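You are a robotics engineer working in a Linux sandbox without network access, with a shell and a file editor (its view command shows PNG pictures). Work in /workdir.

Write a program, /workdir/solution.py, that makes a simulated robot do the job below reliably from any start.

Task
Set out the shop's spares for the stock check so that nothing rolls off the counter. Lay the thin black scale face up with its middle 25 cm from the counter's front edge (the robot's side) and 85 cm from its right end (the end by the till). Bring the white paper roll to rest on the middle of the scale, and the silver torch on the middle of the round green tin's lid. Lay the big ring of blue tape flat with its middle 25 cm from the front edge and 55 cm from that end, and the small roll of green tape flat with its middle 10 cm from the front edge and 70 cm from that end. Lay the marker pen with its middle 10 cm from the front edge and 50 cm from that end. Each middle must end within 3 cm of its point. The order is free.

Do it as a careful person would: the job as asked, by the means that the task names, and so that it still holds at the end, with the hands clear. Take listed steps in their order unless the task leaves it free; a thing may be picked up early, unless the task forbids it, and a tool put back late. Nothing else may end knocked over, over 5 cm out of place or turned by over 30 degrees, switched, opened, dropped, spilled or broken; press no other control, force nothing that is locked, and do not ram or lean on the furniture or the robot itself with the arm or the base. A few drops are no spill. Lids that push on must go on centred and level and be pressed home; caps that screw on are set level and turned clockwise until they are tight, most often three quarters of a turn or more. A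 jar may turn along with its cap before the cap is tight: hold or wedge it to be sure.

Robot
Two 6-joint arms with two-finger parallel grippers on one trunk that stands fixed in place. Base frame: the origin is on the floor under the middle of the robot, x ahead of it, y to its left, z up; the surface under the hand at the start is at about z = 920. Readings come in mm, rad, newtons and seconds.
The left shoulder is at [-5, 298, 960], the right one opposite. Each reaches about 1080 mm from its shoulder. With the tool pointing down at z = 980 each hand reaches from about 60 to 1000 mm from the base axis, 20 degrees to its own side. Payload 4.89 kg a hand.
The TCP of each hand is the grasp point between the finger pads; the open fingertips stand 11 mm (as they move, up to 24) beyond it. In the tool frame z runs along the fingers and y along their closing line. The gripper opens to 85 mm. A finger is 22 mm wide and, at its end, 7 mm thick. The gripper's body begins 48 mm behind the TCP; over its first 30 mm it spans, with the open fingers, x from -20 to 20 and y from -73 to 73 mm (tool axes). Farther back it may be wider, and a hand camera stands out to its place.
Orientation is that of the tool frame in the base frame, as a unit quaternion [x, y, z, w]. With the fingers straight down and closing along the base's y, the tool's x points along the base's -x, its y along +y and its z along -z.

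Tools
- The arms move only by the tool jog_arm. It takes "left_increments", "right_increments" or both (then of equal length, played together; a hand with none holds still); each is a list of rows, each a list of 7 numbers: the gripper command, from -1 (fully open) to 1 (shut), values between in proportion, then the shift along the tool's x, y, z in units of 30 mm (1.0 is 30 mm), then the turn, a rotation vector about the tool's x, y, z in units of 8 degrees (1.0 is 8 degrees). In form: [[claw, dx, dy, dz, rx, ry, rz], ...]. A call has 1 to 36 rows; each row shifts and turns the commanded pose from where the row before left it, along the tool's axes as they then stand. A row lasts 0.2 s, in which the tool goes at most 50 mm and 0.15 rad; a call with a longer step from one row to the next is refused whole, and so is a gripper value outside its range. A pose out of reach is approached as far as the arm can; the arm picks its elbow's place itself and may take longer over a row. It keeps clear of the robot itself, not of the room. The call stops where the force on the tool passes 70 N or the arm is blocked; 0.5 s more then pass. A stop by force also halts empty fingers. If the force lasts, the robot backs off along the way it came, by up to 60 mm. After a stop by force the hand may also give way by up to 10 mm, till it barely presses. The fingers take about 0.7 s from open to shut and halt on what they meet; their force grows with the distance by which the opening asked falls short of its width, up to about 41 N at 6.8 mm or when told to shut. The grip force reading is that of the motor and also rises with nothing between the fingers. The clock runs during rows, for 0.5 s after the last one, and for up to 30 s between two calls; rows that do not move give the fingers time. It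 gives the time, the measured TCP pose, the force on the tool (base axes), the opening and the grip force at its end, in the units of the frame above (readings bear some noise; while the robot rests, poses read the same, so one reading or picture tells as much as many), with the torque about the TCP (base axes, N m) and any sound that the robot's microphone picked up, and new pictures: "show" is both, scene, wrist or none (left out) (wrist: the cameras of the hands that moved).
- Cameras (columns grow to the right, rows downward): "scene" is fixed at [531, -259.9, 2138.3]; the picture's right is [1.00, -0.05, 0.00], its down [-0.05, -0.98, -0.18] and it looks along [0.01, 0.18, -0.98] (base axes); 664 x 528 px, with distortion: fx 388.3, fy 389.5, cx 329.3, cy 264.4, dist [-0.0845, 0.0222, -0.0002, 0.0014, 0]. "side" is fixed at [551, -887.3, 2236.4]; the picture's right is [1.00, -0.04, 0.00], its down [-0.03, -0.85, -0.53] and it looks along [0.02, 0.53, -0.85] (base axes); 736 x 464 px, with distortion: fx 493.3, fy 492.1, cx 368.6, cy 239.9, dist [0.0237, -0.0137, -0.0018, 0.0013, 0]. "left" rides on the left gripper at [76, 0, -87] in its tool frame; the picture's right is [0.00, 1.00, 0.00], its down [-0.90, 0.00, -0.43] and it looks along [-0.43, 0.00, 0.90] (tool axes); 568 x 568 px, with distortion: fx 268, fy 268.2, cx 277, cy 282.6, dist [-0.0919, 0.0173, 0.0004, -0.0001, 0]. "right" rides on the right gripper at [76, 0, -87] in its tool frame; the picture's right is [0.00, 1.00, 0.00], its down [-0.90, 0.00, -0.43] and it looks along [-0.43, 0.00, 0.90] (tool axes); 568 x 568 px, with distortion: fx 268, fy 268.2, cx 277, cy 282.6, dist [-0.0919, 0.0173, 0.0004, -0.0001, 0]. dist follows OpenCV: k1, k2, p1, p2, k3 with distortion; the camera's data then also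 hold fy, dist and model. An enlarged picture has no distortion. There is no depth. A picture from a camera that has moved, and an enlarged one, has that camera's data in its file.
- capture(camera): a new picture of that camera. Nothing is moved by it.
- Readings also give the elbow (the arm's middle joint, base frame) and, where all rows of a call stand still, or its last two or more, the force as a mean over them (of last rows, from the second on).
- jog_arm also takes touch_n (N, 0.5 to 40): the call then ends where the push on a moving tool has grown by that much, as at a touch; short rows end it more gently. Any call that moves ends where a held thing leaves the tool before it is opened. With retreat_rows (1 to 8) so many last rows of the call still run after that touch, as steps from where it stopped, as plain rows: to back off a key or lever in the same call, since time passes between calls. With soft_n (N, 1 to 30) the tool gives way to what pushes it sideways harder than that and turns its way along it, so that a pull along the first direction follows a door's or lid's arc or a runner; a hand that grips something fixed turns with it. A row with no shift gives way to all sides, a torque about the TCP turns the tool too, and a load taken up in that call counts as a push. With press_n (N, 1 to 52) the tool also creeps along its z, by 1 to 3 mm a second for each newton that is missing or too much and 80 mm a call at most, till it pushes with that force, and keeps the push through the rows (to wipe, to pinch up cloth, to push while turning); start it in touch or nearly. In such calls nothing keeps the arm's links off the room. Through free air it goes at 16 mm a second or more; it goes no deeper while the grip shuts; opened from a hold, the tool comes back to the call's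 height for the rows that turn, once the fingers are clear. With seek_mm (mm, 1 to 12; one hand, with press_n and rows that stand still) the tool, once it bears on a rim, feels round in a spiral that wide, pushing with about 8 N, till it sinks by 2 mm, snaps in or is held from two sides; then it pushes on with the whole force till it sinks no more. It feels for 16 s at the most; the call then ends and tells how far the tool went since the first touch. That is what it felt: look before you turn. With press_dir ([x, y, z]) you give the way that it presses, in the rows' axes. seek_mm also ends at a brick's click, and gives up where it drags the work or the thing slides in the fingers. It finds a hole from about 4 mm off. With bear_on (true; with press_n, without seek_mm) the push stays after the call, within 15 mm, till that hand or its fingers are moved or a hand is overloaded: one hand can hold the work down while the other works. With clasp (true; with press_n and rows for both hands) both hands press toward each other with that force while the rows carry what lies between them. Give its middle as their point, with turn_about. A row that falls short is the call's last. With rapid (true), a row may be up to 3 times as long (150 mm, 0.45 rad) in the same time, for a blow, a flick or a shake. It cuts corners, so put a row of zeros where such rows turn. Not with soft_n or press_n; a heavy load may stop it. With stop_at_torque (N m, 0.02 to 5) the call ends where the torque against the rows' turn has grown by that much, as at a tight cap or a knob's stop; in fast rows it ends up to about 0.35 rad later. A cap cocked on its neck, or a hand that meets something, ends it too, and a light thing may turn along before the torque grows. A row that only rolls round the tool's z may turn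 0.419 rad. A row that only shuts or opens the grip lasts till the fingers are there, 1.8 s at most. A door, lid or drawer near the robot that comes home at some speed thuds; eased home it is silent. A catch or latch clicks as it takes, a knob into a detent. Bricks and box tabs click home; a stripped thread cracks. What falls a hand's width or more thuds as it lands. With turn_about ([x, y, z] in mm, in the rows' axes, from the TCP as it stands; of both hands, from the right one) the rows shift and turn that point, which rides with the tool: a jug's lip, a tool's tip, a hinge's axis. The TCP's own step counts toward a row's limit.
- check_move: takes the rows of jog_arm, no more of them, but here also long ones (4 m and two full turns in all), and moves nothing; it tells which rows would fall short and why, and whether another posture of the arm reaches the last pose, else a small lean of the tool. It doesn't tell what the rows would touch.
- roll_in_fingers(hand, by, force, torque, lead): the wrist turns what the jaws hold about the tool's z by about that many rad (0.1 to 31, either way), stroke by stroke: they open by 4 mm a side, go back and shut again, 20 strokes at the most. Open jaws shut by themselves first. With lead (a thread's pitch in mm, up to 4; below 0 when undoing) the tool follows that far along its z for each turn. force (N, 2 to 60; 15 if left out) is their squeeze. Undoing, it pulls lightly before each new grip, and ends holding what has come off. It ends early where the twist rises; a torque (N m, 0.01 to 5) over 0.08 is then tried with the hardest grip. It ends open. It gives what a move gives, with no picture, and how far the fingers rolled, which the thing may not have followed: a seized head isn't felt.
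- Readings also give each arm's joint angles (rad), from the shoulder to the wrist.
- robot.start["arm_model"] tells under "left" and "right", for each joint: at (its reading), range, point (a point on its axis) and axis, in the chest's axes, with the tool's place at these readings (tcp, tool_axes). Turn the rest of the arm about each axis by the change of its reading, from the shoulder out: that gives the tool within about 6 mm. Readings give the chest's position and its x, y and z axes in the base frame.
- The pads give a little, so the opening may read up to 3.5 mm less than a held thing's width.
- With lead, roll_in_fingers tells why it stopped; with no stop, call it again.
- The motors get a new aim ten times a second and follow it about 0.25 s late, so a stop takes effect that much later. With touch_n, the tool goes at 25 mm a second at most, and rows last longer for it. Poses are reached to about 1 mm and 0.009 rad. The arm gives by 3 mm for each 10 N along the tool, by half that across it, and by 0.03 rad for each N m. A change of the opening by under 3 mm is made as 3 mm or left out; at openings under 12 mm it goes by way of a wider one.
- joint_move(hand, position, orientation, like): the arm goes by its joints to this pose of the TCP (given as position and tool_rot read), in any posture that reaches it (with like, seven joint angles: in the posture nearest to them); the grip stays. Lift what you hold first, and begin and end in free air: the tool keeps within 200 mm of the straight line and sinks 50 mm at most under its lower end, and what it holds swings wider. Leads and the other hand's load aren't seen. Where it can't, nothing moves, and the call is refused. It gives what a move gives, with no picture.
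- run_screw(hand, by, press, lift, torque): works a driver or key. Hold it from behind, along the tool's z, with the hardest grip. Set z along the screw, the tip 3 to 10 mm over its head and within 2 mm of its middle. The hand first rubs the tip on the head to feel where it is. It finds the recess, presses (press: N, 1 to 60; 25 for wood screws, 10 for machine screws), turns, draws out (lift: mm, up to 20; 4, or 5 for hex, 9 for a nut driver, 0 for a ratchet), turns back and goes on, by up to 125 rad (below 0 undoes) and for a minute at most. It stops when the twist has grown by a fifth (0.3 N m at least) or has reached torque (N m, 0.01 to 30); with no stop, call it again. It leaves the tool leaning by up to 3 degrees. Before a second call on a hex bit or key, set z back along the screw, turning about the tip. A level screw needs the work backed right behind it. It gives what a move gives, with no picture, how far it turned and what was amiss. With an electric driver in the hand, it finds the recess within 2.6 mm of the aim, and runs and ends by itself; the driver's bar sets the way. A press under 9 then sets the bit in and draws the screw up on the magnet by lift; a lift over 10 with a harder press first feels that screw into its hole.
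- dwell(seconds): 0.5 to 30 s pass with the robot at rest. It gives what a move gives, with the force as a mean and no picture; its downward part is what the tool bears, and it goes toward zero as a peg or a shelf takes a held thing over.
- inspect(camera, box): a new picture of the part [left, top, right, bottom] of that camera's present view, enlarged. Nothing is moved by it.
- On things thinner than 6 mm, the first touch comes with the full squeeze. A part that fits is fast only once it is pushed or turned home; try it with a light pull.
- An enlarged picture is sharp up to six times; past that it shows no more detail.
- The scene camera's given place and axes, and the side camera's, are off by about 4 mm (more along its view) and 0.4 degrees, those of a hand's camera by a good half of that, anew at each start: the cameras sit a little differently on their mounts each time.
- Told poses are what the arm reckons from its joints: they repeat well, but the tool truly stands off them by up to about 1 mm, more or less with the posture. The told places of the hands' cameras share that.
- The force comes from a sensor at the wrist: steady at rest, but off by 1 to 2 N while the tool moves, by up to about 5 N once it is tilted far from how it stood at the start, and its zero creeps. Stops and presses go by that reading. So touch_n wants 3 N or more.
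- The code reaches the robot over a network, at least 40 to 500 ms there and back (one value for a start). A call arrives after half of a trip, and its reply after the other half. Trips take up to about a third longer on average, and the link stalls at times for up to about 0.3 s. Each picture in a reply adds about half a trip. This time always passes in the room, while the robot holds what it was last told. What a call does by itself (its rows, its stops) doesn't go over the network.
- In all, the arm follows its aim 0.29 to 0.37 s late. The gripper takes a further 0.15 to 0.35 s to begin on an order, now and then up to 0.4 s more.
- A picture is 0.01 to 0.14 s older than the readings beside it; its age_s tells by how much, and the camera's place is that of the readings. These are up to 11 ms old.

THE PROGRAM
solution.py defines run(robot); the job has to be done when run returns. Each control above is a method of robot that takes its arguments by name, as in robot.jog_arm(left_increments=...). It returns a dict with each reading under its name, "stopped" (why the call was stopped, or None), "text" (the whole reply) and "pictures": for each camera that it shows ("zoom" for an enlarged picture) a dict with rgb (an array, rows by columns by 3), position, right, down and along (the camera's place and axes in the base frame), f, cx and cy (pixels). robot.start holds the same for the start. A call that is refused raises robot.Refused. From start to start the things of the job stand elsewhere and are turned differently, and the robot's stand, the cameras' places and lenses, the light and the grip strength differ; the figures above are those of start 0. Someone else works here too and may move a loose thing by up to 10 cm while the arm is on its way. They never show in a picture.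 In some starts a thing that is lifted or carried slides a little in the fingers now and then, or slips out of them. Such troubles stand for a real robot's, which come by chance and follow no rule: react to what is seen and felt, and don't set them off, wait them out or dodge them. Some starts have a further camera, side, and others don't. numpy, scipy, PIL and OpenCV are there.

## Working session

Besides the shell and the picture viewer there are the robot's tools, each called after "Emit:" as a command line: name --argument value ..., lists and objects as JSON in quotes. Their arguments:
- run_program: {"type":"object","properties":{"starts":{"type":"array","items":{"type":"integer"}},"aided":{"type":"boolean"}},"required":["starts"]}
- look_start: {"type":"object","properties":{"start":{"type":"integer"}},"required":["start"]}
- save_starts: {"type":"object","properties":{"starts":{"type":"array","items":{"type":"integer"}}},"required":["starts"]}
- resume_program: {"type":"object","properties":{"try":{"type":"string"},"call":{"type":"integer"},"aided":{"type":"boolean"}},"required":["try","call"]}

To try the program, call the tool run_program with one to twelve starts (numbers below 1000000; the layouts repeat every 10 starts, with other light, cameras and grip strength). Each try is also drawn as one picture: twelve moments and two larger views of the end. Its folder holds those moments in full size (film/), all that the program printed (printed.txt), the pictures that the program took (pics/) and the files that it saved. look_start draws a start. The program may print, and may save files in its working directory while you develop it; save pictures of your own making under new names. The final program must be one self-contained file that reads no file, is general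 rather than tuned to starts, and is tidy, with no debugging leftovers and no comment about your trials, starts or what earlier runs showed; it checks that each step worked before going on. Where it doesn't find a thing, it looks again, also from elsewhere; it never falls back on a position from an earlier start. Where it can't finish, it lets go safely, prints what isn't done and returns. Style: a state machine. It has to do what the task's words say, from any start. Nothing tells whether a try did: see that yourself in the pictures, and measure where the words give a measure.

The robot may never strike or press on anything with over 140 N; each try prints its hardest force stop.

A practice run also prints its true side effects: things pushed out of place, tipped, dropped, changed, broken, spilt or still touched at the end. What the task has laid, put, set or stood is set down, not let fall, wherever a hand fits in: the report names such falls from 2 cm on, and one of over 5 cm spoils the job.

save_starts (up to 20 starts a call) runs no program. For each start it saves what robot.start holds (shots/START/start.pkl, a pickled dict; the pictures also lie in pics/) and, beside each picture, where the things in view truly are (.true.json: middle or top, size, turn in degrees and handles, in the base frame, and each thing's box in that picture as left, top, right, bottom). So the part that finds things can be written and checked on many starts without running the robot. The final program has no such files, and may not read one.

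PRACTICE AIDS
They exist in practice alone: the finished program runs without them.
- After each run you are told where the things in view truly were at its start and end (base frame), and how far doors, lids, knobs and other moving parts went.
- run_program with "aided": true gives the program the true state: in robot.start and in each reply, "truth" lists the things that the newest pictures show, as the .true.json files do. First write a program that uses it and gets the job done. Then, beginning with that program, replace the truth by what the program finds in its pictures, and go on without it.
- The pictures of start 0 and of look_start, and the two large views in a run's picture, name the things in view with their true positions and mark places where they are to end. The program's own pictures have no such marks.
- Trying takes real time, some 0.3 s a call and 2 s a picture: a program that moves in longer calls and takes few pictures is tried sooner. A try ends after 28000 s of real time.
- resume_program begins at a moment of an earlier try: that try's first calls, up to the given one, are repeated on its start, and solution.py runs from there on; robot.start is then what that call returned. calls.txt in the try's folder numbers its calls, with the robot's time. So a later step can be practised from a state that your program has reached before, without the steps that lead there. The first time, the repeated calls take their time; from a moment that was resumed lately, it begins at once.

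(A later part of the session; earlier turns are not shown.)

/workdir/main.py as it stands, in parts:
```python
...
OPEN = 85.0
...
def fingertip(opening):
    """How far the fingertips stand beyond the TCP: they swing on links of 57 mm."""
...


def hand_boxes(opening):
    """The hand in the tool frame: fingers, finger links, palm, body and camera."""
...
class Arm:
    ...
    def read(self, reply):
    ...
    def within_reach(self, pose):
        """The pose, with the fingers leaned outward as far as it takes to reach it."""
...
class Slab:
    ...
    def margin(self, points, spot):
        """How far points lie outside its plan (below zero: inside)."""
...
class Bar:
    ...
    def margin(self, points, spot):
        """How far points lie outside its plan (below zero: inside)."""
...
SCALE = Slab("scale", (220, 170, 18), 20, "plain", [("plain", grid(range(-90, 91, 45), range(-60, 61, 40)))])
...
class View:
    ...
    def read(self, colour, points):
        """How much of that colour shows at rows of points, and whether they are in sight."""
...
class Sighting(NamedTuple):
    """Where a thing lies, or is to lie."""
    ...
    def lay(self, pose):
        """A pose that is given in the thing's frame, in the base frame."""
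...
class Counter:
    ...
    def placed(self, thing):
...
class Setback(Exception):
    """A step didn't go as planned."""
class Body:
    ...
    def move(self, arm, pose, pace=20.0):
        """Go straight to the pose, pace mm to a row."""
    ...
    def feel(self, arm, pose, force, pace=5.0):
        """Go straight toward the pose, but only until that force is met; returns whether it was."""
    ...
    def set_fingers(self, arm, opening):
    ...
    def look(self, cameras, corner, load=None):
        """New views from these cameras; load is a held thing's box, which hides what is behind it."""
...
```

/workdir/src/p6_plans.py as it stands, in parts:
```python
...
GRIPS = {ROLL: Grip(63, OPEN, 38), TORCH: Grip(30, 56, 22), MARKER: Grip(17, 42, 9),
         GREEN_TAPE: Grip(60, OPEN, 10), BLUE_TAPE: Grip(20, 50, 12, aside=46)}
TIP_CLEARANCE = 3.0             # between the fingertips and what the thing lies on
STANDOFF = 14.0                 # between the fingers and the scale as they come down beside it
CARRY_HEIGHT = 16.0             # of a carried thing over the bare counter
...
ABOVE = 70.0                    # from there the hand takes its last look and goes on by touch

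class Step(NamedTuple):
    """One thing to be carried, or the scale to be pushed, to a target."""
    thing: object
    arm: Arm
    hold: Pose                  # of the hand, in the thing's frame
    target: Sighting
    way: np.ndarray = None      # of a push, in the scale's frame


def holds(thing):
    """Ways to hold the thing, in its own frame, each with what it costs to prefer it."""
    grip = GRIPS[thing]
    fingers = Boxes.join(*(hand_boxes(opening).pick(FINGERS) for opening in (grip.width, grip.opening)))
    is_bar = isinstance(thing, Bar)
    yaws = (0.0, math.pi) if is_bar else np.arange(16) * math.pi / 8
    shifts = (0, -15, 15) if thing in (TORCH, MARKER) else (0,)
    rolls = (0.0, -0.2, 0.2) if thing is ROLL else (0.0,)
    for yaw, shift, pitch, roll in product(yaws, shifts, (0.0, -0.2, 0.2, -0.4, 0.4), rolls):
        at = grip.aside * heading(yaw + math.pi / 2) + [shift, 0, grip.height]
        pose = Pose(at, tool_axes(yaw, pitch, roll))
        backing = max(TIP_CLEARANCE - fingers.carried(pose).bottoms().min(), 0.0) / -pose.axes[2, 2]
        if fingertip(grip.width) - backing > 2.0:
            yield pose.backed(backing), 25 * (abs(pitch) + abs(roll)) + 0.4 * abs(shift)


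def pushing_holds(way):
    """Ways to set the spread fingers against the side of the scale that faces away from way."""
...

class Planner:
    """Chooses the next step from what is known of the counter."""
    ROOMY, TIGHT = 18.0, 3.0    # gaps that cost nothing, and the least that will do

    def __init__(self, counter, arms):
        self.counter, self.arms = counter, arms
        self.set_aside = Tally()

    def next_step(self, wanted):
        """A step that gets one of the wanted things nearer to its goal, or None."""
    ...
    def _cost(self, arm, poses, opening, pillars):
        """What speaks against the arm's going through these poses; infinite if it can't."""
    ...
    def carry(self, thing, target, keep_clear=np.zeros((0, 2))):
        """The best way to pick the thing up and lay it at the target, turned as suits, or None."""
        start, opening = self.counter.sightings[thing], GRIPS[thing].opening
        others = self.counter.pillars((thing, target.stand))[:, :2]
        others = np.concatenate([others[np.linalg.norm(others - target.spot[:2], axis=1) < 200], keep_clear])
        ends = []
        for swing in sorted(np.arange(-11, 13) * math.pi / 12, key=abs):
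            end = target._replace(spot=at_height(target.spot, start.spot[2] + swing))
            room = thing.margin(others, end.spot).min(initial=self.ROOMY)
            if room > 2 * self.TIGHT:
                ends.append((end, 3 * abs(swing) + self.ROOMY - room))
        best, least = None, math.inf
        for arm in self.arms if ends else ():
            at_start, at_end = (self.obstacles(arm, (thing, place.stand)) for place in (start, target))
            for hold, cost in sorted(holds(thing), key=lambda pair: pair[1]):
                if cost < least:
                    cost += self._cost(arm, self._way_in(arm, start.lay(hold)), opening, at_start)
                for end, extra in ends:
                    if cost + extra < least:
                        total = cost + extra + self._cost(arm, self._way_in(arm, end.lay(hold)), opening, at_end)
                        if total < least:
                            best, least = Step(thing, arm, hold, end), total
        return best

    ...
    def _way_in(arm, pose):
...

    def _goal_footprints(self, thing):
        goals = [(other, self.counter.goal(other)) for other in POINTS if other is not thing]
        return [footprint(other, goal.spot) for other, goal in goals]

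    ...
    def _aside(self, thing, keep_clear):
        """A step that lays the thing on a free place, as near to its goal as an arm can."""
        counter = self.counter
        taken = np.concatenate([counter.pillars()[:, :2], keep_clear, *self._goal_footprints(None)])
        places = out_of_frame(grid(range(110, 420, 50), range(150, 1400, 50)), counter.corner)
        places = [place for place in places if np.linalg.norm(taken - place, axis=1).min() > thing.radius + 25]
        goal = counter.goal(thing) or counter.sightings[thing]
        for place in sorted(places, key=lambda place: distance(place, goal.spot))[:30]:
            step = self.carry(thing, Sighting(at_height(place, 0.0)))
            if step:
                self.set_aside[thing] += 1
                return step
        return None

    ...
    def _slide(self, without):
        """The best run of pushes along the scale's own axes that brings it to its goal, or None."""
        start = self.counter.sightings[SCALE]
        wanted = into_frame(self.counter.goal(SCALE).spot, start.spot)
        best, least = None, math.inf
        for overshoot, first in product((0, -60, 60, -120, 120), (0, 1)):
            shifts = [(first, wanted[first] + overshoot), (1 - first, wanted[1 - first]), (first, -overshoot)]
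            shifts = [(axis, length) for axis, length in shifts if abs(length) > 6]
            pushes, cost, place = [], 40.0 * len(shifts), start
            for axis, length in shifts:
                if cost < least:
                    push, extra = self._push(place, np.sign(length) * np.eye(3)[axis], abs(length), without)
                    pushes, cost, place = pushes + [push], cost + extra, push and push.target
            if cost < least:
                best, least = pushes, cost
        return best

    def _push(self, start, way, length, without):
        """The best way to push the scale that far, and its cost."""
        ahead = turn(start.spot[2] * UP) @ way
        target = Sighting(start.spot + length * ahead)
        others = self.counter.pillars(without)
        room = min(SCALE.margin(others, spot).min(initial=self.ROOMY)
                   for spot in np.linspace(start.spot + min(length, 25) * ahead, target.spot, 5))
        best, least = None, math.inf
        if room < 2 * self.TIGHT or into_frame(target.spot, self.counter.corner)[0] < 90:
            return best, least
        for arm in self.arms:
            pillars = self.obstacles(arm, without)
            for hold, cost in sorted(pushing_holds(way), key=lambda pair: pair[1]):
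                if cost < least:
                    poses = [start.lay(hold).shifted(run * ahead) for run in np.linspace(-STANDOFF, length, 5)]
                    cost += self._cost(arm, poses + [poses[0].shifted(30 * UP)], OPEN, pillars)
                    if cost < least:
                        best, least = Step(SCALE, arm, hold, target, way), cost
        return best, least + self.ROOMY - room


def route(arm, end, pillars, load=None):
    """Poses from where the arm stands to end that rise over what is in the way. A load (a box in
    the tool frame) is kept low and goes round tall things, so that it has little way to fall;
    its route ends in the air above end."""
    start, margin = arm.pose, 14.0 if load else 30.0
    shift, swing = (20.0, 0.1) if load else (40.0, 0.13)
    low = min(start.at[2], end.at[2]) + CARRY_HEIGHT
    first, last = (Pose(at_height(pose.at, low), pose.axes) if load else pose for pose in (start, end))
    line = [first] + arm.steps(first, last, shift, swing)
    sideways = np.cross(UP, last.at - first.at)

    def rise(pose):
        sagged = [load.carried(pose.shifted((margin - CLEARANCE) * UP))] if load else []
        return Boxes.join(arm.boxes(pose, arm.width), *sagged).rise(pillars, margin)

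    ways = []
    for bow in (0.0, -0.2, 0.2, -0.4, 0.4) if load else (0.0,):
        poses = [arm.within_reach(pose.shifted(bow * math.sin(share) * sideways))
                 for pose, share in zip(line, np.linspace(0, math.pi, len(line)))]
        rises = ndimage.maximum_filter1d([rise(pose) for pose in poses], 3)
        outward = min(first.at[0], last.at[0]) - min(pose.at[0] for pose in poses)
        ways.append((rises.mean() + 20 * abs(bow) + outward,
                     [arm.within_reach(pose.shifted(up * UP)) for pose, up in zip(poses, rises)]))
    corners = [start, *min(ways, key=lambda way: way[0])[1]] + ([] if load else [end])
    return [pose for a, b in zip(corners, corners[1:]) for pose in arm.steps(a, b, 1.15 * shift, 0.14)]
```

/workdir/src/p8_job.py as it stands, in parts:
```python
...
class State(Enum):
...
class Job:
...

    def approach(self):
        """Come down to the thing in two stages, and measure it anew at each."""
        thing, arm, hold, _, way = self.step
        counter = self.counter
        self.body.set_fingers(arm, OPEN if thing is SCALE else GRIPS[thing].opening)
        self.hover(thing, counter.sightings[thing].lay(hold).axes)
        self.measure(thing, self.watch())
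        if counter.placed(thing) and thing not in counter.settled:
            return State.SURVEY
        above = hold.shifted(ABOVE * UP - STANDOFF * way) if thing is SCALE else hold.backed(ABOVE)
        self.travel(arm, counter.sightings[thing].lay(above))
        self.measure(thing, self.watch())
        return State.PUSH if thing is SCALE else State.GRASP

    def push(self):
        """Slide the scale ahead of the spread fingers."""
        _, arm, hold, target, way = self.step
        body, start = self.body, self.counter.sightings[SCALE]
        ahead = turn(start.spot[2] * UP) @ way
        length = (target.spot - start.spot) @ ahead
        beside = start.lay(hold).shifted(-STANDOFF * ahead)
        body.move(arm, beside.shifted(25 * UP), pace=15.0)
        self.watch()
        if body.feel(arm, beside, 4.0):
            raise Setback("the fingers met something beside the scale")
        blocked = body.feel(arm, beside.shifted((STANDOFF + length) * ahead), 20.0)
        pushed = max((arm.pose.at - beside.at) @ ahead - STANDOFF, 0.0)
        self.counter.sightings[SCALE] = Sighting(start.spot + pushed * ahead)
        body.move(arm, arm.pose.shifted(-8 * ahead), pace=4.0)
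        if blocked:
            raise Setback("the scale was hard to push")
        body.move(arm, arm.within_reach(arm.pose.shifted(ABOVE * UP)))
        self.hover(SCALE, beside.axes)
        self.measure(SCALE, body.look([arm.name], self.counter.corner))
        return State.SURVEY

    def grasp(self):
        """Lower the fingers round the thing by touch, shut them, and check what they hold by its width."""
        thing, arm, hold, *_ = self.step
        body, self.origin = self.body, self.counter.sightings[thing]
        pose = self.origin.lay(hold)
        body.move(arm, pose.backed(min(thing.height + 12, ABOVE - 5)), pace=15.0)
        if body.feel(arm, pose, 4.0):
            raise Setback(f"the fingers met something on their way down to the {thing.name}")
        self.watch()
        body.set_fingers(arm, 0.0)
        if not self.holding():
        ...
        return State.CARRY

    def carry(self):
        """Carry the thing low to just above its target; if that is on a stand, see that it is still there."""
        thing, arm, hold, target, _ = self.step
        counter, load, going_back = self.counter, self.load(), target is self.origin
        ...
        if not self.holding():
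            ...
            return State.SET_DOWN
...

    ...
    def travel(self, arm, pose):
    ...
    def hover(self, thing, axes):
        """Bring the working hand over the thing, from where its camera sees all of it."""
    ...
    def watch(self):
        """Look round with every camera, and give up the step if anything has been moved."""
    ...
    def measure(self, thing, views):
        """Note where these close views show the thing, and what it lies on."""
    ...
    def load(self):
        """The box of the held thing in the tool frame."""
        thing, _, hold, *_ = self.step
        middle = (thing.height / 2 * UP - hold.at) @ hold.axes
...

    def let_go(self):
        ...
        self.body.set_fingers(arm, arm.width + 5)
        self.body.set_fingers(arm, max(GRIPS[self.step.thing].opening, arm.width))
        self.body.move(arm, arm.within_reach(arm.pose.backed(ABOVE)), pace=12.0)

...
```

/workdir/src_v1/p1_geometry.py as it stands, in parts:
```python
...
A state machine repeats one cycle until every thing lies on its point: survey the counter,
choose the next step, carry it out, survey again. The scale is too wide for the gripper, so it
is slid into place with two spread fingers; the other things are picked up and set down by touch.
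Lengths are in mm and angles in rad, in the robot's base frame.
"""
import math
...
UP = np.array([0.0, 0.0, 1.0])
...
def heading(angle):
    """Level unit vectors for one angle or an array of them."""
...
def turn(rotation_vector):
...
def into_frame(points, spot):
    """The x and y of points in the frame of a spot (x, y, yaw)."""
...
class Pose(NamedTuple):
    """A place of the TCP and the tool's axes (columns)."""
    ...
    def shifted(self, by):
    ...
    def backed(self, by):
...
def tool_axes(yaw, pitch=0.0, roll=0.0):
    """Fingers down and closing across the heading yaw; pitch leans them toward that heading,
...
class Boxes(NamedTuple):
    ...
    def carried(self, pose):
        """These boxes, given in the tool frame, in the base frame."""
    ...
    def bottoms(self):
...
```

```bash
cd /workdir; cp -r src src_v2; python - <<'E'
def sub(f,a,b):
    s=open(f).read(); assert s.count(a)==1,(f,a,s.count(a)); open(f,'w').write(s.replace(a,b))
def between(f,a,b,new):
    s=open(f).read(); i=s.index(a); j=s.index(b,i); open(f,'w').write(s[:i]+new+s[j:])
f='src/p6_plans.py'
sub(f,"STANDOFF = 14.0                 # between the fingers and the scale as they come down beside it","STANDOFF = 14.0                 # between the fingers and a thing as they come down to push it")
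between(f,'class Step(','def holds(','''class Step(NamedTuple):
    """One thing to be carried or pushed to a target."""
    thing: object
    arm: Arm
    opening: float              # of the fingers on their way down
    hold: Pose                  # of the hand, in the thing's frame
    target: Sighting
    way: np.ndarray = None      # of a push, in the thing's frame


''')
sub(f,'''class Planner:
''','''def nudging_holds(thing, way):
    """Ways to set the shut fingers behind a loose thing, edgeways, so that the hand is narrow."""
    hand, yaw = hand_boxes(0.0), math.atan2(way[1], way[0])
    for side, lean in product((-1, 1), (0.0, -0.2, 0.2, -0.4, 0.4)):
        pose = Pose(np.zeros(3), tool_axes(yaw + side * math.pi / 2, lean)).backed(fingertip(0.0) - 8)
        pose = pose.shifted((TIP_CLEARANCE + 1.5 - hand.carried(pose).bottoms().min()) * UP)
        corners = hand.carried(pose).corners().reshape(-1, 3)
        ahead = (corners[corners[:, 2] < thing.height] @ way).max()
        yield pose.shifted(-(thing.size[0] / 2 + ahead) * way), 40 * abs(lean)


class Planner:
''')
sub(f,"best, least = Step(thing, arm, hold, end), total","best, least = Step(thing, arm, opening, hold, end), total")
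sub(f,'''    def _goal_footprints(self, thing):''','''    def _graspable(self, thing, place):
        obstacles = {arm: self.obstacles(arm, (thing, place.stand)) for arm in self.arms}
        return any(self._cost(arm, self._way_in(arm, place.lay(hold)), GRIPS[thing].opening, pillars) < math.inf
                   for hold, _ in holds(thing) for arm, pillars in obstacles.items())

    def _goal_footprints(self, thing):''')
sub(f,'''        """A step that lays the thing on a free place, as near to its goal as an arm can."""
        counter = self.counter
''','''        """A step that gets the thing to a free place, as near to its goal as an arm can lay it."""
        counter = self.counter
        if not self._graspable(thing, counter.sightings[thing]):
            return self._nudge(thing)
''')
sub(f,"push, extra = self._push(place, np.sign","push, extra = self._push(SCALE, place, np.sign")
between(f,'    def _push(self','def route(','''    def _nudge(self, thing):
        """The shortest push that brings a hemmed-in thing to where the fingers fit round it, or None."""
        start = self.counter.sightings[thing]
        ways = heading(np.arange(0, 2 * math.pi, math.pi if isinstance(thing, Bar) else math.pi / 4))
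        for length in (40, 70, 100, 130, 170) if start.stand is None else ():
            pushes = [self._push(thing, start, way, length, (thing,)) for way in ways]
            for push, _ in sorted(pushes, key=lambda pair: pair[1]):
                if push and self._graspable(thing, push.target):
                    return push
        return None

    def _push(self, thing, start, way, length, without):
        """The best way to push the thing that far, and its cost. It may graze what it lies against."""
        ahead = turn(start.spot[2] * UP) @ way
        target = Sighting(start.spot + length * ahead)
        others = self.counter.pillars(without)
        rooms = [thing.margin(others, spot).min(initial=self.ROOMY) for spot in np.linspace(start.spot, target.spot, 9)]
        best, least = None, math.inf
        if min(rooms) < min(2 * self.TIGHT, rooms[0] - 2) or into_frame(target.spot, self.counter.corner).min() < 90:
            return best, least
        opening, options = (OPEN, pushing_holds(way)) if thing is SCALE else (0.0, nudging_holds(thing, way))
        options = sorted(options, key=lambda pair: pair[1])
        for arm in self.arms:
            pillars = self.obstacles(arm, without)
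            for hold, cost in options:
                if cost < least:
                    poses = [start.lay(hold).shifted(run * ahead) for run in np.linspace(-STANDOFF, length, 7)]
                    cost += self._cost(arm, poses + [poses[0].shifted(30 * UP)], opening, pillars)
                    if cost < least:
                        best, least = Step(thing, arm, opening, hold, target, way), cost
        return best, least + self.ROOMY - min(rooms[1:])


''')
f='src/p8_job.py'
between(f,'    def approach(','    def grasp(','''    def approach(self):
        """Come down to the thing in two stages, and measure it anew at each."""
        thing, arm, opening, hold, _, way = self.step
        counter = self.counter
        self.body.set_fingers(arm, opening)
        self.hover(thing, counter.sightings[thing].lay(hold).axes)
        self.measure(thing, self.watch())
        if counter.placed(thing) and thing not in counter.settled:
            return State.SURVEY
        above = hold.backed(ABOVE) if way is None else hold.shifted(ABOVE * UP - STANDOFF * way)
        self.travel(arm, counter.sightings[thing].lay(above))
        self.measure(thing, self.watch())
        return State.GRASP if way is None else State.PUSH

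    def push(self):
        """Lower the fingers behind the thing by touch, slide it ahead of them, and look at it."""
        thing, arm, _, hold, target, way = self.step
        body, counter, start = self.body, self.counter, self.counter.sightings[thing]
        ahead = turn(start.spot[2] * UP) @ way
        length = (target.spot - start.spot) @ ahead
        behind = start.lay(hold).shifted(-STANDOFF * ahead)
        body.move(arm, behind.shifted((thing.height + 7) * UP), pace=15.0)
        self.watch()
        if body.feel(arm, behind, 4.0):
            raise Setback(f"the fingers met something behind the {thing.name}")
        blocked = body.feel(arm, behind.shifted((STANDOFF + length) * ahead), 20.0)
        pushed = max((arm.pose.at - behind.at) @ ahead - STANDOFF, 0.0)
        counter.sightings[thing] = Sighting(start.spot + pushed * ahead)
        body.move(arm, arm.pose.shifted(-8 * ahead), pace=4.0)
        if blocked:
            raise Setback(f"the {thing.name} was hard to push")
        body.move(arm, arm.within_reach(arm.pose.shifted(ABOVE * UP)))
        self.hover(thing, behind.axes)
        self.measure(thing, body.look([arm.name], counter.corner))
        return State.SURVEY

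''')
sub(f,"thing, arm, hold, *_ = self.step\n        body, self.origin","thing, arm, _, hold, *_ = self.step\n        body, self.origin")
s=open(f).read().replace("thing, arm, hold, target, _ = self.step","thing, arm, _, hold, target, _ = self.step").replace("thing, _, hold, *_ = self.step","thing, hold = self.step.thing, self.step.hold").replace("max(GRIPS[self.step.thing].opening, arm.width)","max(self.step.opening, arm.width)"); open(f,'w').write(s)
sub('src/p1_geometry.py',"The scale is too wide for the gripper, so it\nis slid into place with two spread fingers; the other things are picked up and set down by touch.\n","The scale is too wide for the gripper, so it\nis slid into place with two spread fingers; the other things are picked up and set down by touch,\nand first nudged into the open if they lie too close to something else.\n")
E
./build.sh dev; time python t19.py '[24,117,136,141,144]' v
```

```text
24 drop torch ok * sc> sc> pa gr bl ma to> to
117 shove tin ok * sc> sc> pa gr bl ma to> to
136 shove marker pen ok to sc> sc> pa gr bl * ma> ma
141 drop torch ok * sc> sc> pa gr bl ma to> to
144 drop torch ok * sc> sc> pa gr bl ma to> to
5 trials 0 failed
real	0m19.817s
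user	0m35.178s
sys	0m0.103s
```

```bash
cd /workdir; ls; wc -l src/*.py; cat build.sh
```

```text
__pycache__
build.sh
chk.py
col.py
devwrap.py
ds.py
dump.py
lib0.py
lk.py
main.py
mont.py
my
pics
runs
shots
slide.py
solution.py
src
src_v0
src_v1
src_v2
start0
summ.py
t1.py
t10.py
t11.py
t12.py
t13.py
t14.py
t15.py
t16.py
t17.py
t18.py
t19.py
t2.py
t3.py
t4.py
t5.py
t6.py
t7.py
t8.py
t9.py
vis1.py
  159 src/p1_geometry.py
  109 src/p2_arm.py
  132 src/p3_things.py
  213 src/p4_view.py
  122 src/p5_counter.py
  266 src/p6_plans.py
   61 src/p7_body.py
  279 src/p8_job.py
 1341 total
#!/bin/sh
cd /workdir; cat src/p[1-9]*.py > main.py
if [ "$1" = dev ]; then cat main.py devwrap.py > solution.py; else cp main.py solution.py; fi
python -c "import solution"
```

```bash
cd /workdir; cat src/p1_geometry.py src/p2_arm.py
```

```text
"""Set out the shop's spares on the counter for the stock check.

A state machine repeats one cycle until every thing lies on its point: survey the counter,
choose the next step, carry it out, survey again. The scale is too wide for the gripper, so it
is slid into place with two spread fingers; the other things are picked up and set down by touch,
and first nudged into the open if they lie too close to something else.
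Lengths are in mm and angles in rad, in the robot's base frame.
"""
import math
from collections import Counter as Tally
from enum import Enum, auto
from itertools import product
from typing import NamedTuple

import cv2
import numpy as np
from scipy import ndimage
from scipy.spatial.transform import Rotation

TOP = 920.0                     # height of the counter top
WORK_AREA = (600.0, 1520.0)     # the part of it that is searched: depth, and length from the right end
UP = np.array([0.0, 0.0, 1.0])


# ---------------------------------------------------------------- geometry

def wrap(angle):
    return (angle + math.pi) % (2 * math.pi) - math.pi


def heading(angle):
    """Level unit vectors for one angle or an array of them."""
    return np.stack([np.cos(angle), np.sin(angle), np.zeros_like(angle)], -1)


def unit(vectors):
    return vectors / np.linalg.norm(vectors, axis=-1, keepdims=True)


def turn(rotation_vector):
    return Rotation.from_rotvec(rotation_vector).as_matrix()


def ramp(values, low, high):
    return np.clip((values - low) / (high - low), 0.0, 1.0)


def distance(a, b):
    """Distance as seen from above."""
    return math.hypot(a[0] - b[0], a[1] - b[1])


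def grid(*axes):
    return np.stack(np.meshgrid(*axes, indexing="ij"), -1).reshape(-1, len(axes)).astype(float)


def into_frame(points, spot):
    """The x and y of points in the frame of a spot (x, y, yaw)."""
    c, s = math.cos(spot[2]), math.sin(spot[2])
    return (np.asarray(points)[..., :2] - spot[:2]) @ np.array([[c, -s], [s, c]])


def out_of_frame(points, spot):
    c, s = math.cos(spot[2]), math.sin(spot[2])
    return np.asarray(points) @ np.array([[c, s], [-s, c]]) + spot[:2]


def at_height(points, z):
    points = np.asarray(points, float)
    return np.concatenate([points[..., :2], np.broadcast_to(z, points.shape[:-1])[..., None]], -1)


class Pose(NamedTuple):
    """A place of the TCP and the tool's axes (columns)."""
    at: np.ndarray
    axes: np.ndarray

    def shifted(self, by):
        return Pose(self.at + by, self.axes)

    def backed(self, by):
        return self.shifted(-by * self.axes[:, 2])


def tool_axes(yaw, pitch=0.0, roll=0.0):
    """Fingers down and closing across the heading yaw; pitch leans them toward that heading,
    roll leans them along their closing line."""
    return Rotation.from_euler("ZXY", [yaw, roll, -pitch]).as_matrix() * [-1.0, 1.0, -1.0]


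class Boxes(NamedTuple):
    """Oriented boxes: middles (n, 3), axes (n, 3, 3) and half sizes (n, 3)."""
    middles: np.ndarray
    axes: np.ndarray
    halves: np.ndarray

    @staticmethod
    def join(*groups):
        return Boxes(*(np.concatenate(part) for part in zip(*groups)))

    @staticmethod
    def between(ends, radii):
        """One square beam for each pair of end points."""
        ends, radii = np.array(ends), np.array(radii, float)
        span = ends[:, 1] - ends[:, 0]
        along = unit(span)
        across = unit(np.cross(along, np.eye(3)[np.abs(along).argmin(1)]))
        halves = np.c_[np.linalg.norm(span, axis=1) / 2 + radii, radii, radii]
        return Boxes(ends.mean(1), np.stack([along, across, np.cross(along, across)], -1), halves)

    def pick(self, index):
        return Boxes(*(part[index] for part in self))

    def carried(self, pose):
        """These boxes, given in the tool frame, in the base frame."""
        return Boxes(pose.at + self.middles @ pose.axes.T, pose.axes @ self.axes, self.halves)

    def bottoms(self):
        return self.middles[:, 2] - (np.abs(self.axes[:, 2]) * self.halves).sum(1)

    def corners(self):
        signs = grid([-1, 1], [-1, 1], [-1, 1])
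        return self.middles[:, None] + (signs * self.halves[:, None]) @ self.axes.transpose(0, 2, 1)

    def gap(self, pillars, most):
        """The distance, up to most, to the nearest pillar; a pillar is given by its top."""
        corners = self.corners()
        for middle, axes, half, low, high in zip(*self, corners.min(1), corners.max(1)):
            near = pillars[(pillars > low - most).all(1) & (pillars[:, :2] < high[:2] + most).all(1)]
            for z in np.linspace(low[2], high[2], 4) if len(near) else ():
                local = (at_height(near, np.minimum(near[:, 2], z)) - middle) @ axes
                most = min(most, np.linalg.norm(np.maximum(np.abs(local) - half, 0.0), axis=1).min())
        return most

    def _passages(self, starts, rays):
        """How far along each ray it leaves a box for the last time; 0 if it meets none."""
        last = 0.0
        for middle, axes, half in zip(*self):
            local, inverse = (starts - middle) @ axes, 1.0 / (rays @ axes + 1e-9)
            a, b = (-half - local) * inverse, (half - local) * inverse
            enter, leave = np.minimum(a, b).max(-1), np.maximum(a, b).min(-1)
            last = np.maximum(last, np.where(enter < leave, leave, 0.0))
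        return last

    def hide(self, eye, rays):
        return self._passages(eye, rays) > 0

    def rise(self, pillars, margin):
        """How far the boxes have to go up to clear the pillars by that margin."""
        swollen = self._replace(halves=self.halves + margin)
        corners = swollen.corners().reshape(-1, 3)
        near = (pillars > corners.min(0)).all(1) & (pillars[:, :2] < corners.max(0)[:2]).all(1)
        return swollen._passages(pillars[near], -UP).max(initial=0.0)

    def pillars(self):
        shares = grid(*[np.linspace(-1, 1, 5)] * 3)
        return (self.middles[:, None] + (shares * self.halves[:, None]) @ self.axes.transpose(0, 2, 1)).reshape(-1, 3)


# ---------------------------------------------------------------- the arms

OPEN = 85.0
FINGER_HALF_WIDTH = 11.0
FINGERS, CAMERA = slice(0, 2), 6        # their places among the boxes of a hand or an arm


def fingertip(opening):
    """How far the fingertips stand beyond the TCP: they swing on links of 57 mm."""
    return math.sqrt(57.0 ** 2 - max(opening / 2 - 6.0, 0.0) ** 2) - 33.0


def hand_boxes(opening):
    """The hand in the tool frame: fingers, finger links, palm, body and camera."""
    tip, half = fingertip(opening), opening / 2
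    bounds = [[(-11, side * half, tip - 38), (11, side * (half + 8), tip)] for side in (-1, 1)]
    bounds += [[(-14, side * (half - 2), -48), (14, side * (half + 27), tip - 38)] for side in (-1, 1)]
    bounds += [[(-20, -73, -78), (20, 73, -48)],
               [(-42, -60, -150), (42, 60, -78)],
               [(42, -25, -135), (100, 25, -72)]]
    a, b = np.array(bounds, float).transpose(1, 0, 2)
    return Boxes((a + b) / 2, np.tile(np.eye(3), (len(a), 1, 1)), np.abs(b - a) / 2)


class Arm:
    """The geometry of one arm, how it stands, and the opening that it was last told."""
    MOST_STRETCH = 0.978        # of the straightened arm's length
    MOST_TWIST = 2.85           # of the last joint

    def __init__(self, name, start):
        model, self.name = start["arm_model"][name], name
        points, axes = np.array(model["point"]), np.array(model["axis"])
        hinge = axes[1]
        self.base = points[0] + start["chest position"]
        self.upper = np.linalg.norm(np.cross(points[3] - points[1], hinge))
        self.fore = np.linalg.norm(np.cross(points[4] - points[3], hinge))
        self.wrist = abs((points[6] - points[4]) @ axes[5])
        self.offset = (points[6] - points[0]) @ hinge
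        self.hand = (np.array(model["tcp"]) - points[5]) @ np.array(model["tool_axes"])[:, 2]
        self.opening = OPEN
        self.read(start)

    def read(self, reply):
        self.pose = Pose(np.array(reply[self.name + "_position"], float),
                         Rotation.from_quat(reply[self.name + "_tool_rot"]).as_matrix())
        self.width = reply[self.name + "_width"]

    def bearing(self, pose):
        """The heading of the plane in which the arm bends."""
        x, y, _ = pose.backed(self.hand).at - self.base
        return math.atan2(y, x) - math.asin(np.clip(self.offset / math.hypot(x, y), -1, 1))

    def _wrist(self, pose):
        """The direction of the arm's hinges and the place of its first wrist joint."""
        hinge = heading(self.bearing(pose) + math.pi / 2)
        link = unit(np.cross(pose.axes[:, 2], hinge))
        return hinge, pose.backed(self.hand).at - self.wrist * link - self.offset * hinge

    def stretch(self, pose):
        return np.linalg.norm(self._wrist(pose)[1] - self.base) / (self.upper + self.fore)

    def twist(self, pose):
        hinge = heading(self.bearing(pose) + math.pi / 2)
        return math.atan2(hinge @ pose.axes[:, 0], hinge @ pose.axes[:, 1])

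    def reaches(self, pose):
        return 0.35 < self.stretch(pose) < self.MOST_STRETCH and abs(self.twist(pose)) < self.MOST_TWIST

    def within_reach(self, pose):
        """The pose, with the fingers leaned outward as far as it takes to reach it."""
        hinge = np.cross(unit(at_height(pose.at - self.base, 0.0)), UP)
        for lean in np.arange(0.0, 0.8, 0.04):
            leaned = Pose(pose.at, turn(lean * hinge) @ pose.axes)
            if self.stretch(leaned) < self.MOST_STRETCH:
                return leaned
        return pose

    def boxes(self, pose, opening):
        """The hand, the wrist, the forearm and the upper arm."""
        hinge, wrist = self._wrist(pose)
        reach = min(np.linalg.norm(wrist - self.base), self.upper + self.fore)
        toward = unit(wrist - self.base)
        run = (self.upper ** 2 - self.fore ** 2 + reach ** 2) / (2 * reach)
        rise = math.sqrt(max(self.upper ** 2 - run ** 2, 0.0))
        elbow = self.base + run * toward + rise * np.cross(toward, hinge)
        centre, aside = pose.backed(self.hand).at, self.offset * hinge
        links = [(pose.backed(150).at, pose.backed(self.hand + 15).at), (centre, wrist + aside),
                 (wrist + aside, wrist), (wrist, elbow), (elbow + aside, self.base + aside)]
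        return Boxes.join(hand_boxes(opening).carried(pose), Boxes.between(links, [45, 45, 48, 52, 65]))

    def between(self, start, end, shares):
        """Poses on the straight way; the hand turns the way that its last joint allows."""
        ends = []
        for pose in (start, end):
            lean = np.cross(-UP, pose.axes[:, 2])
            lean *= math.acos(np.clip(-pose.axes[2, 2], -1, 1)) / max(np.linalg.norm(lean), 1e-9)
            closing, bearing = turn(-lean) @ pose.axes[:, 1], self.bearing(pose)
            ends.append(np.r_[pose.at, lean, bearing + wrap(math.atan2(-closing[0], closing[1]) - bearing)])
        mixes = [ends[0] + share * (ends[1] - ends[0]) for share in shares]
        return [Pose(mix[:3], turn(mix[3:6]) @ tool_axes(mix[6])) for mix in mixes]

    def steps(self, start, end, shift, swing):
        """Poses from start (left out) to end, at most that shift and that swing apart."""
        coarse = self.between(start, end, np.linspace(0, 1, 5))
        angle = sum(Rotation.from_matrix(a.axes.T @ b.axes).magnitude() for a, b in zip(coarse, coarse[1:]))
        count = max(1, math.ceil(max(np.linalg.norm(end.at - start.at) / shift, angle / swing)))
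        return self.between(start, end, np.arange(1, count + 1) / count)
```

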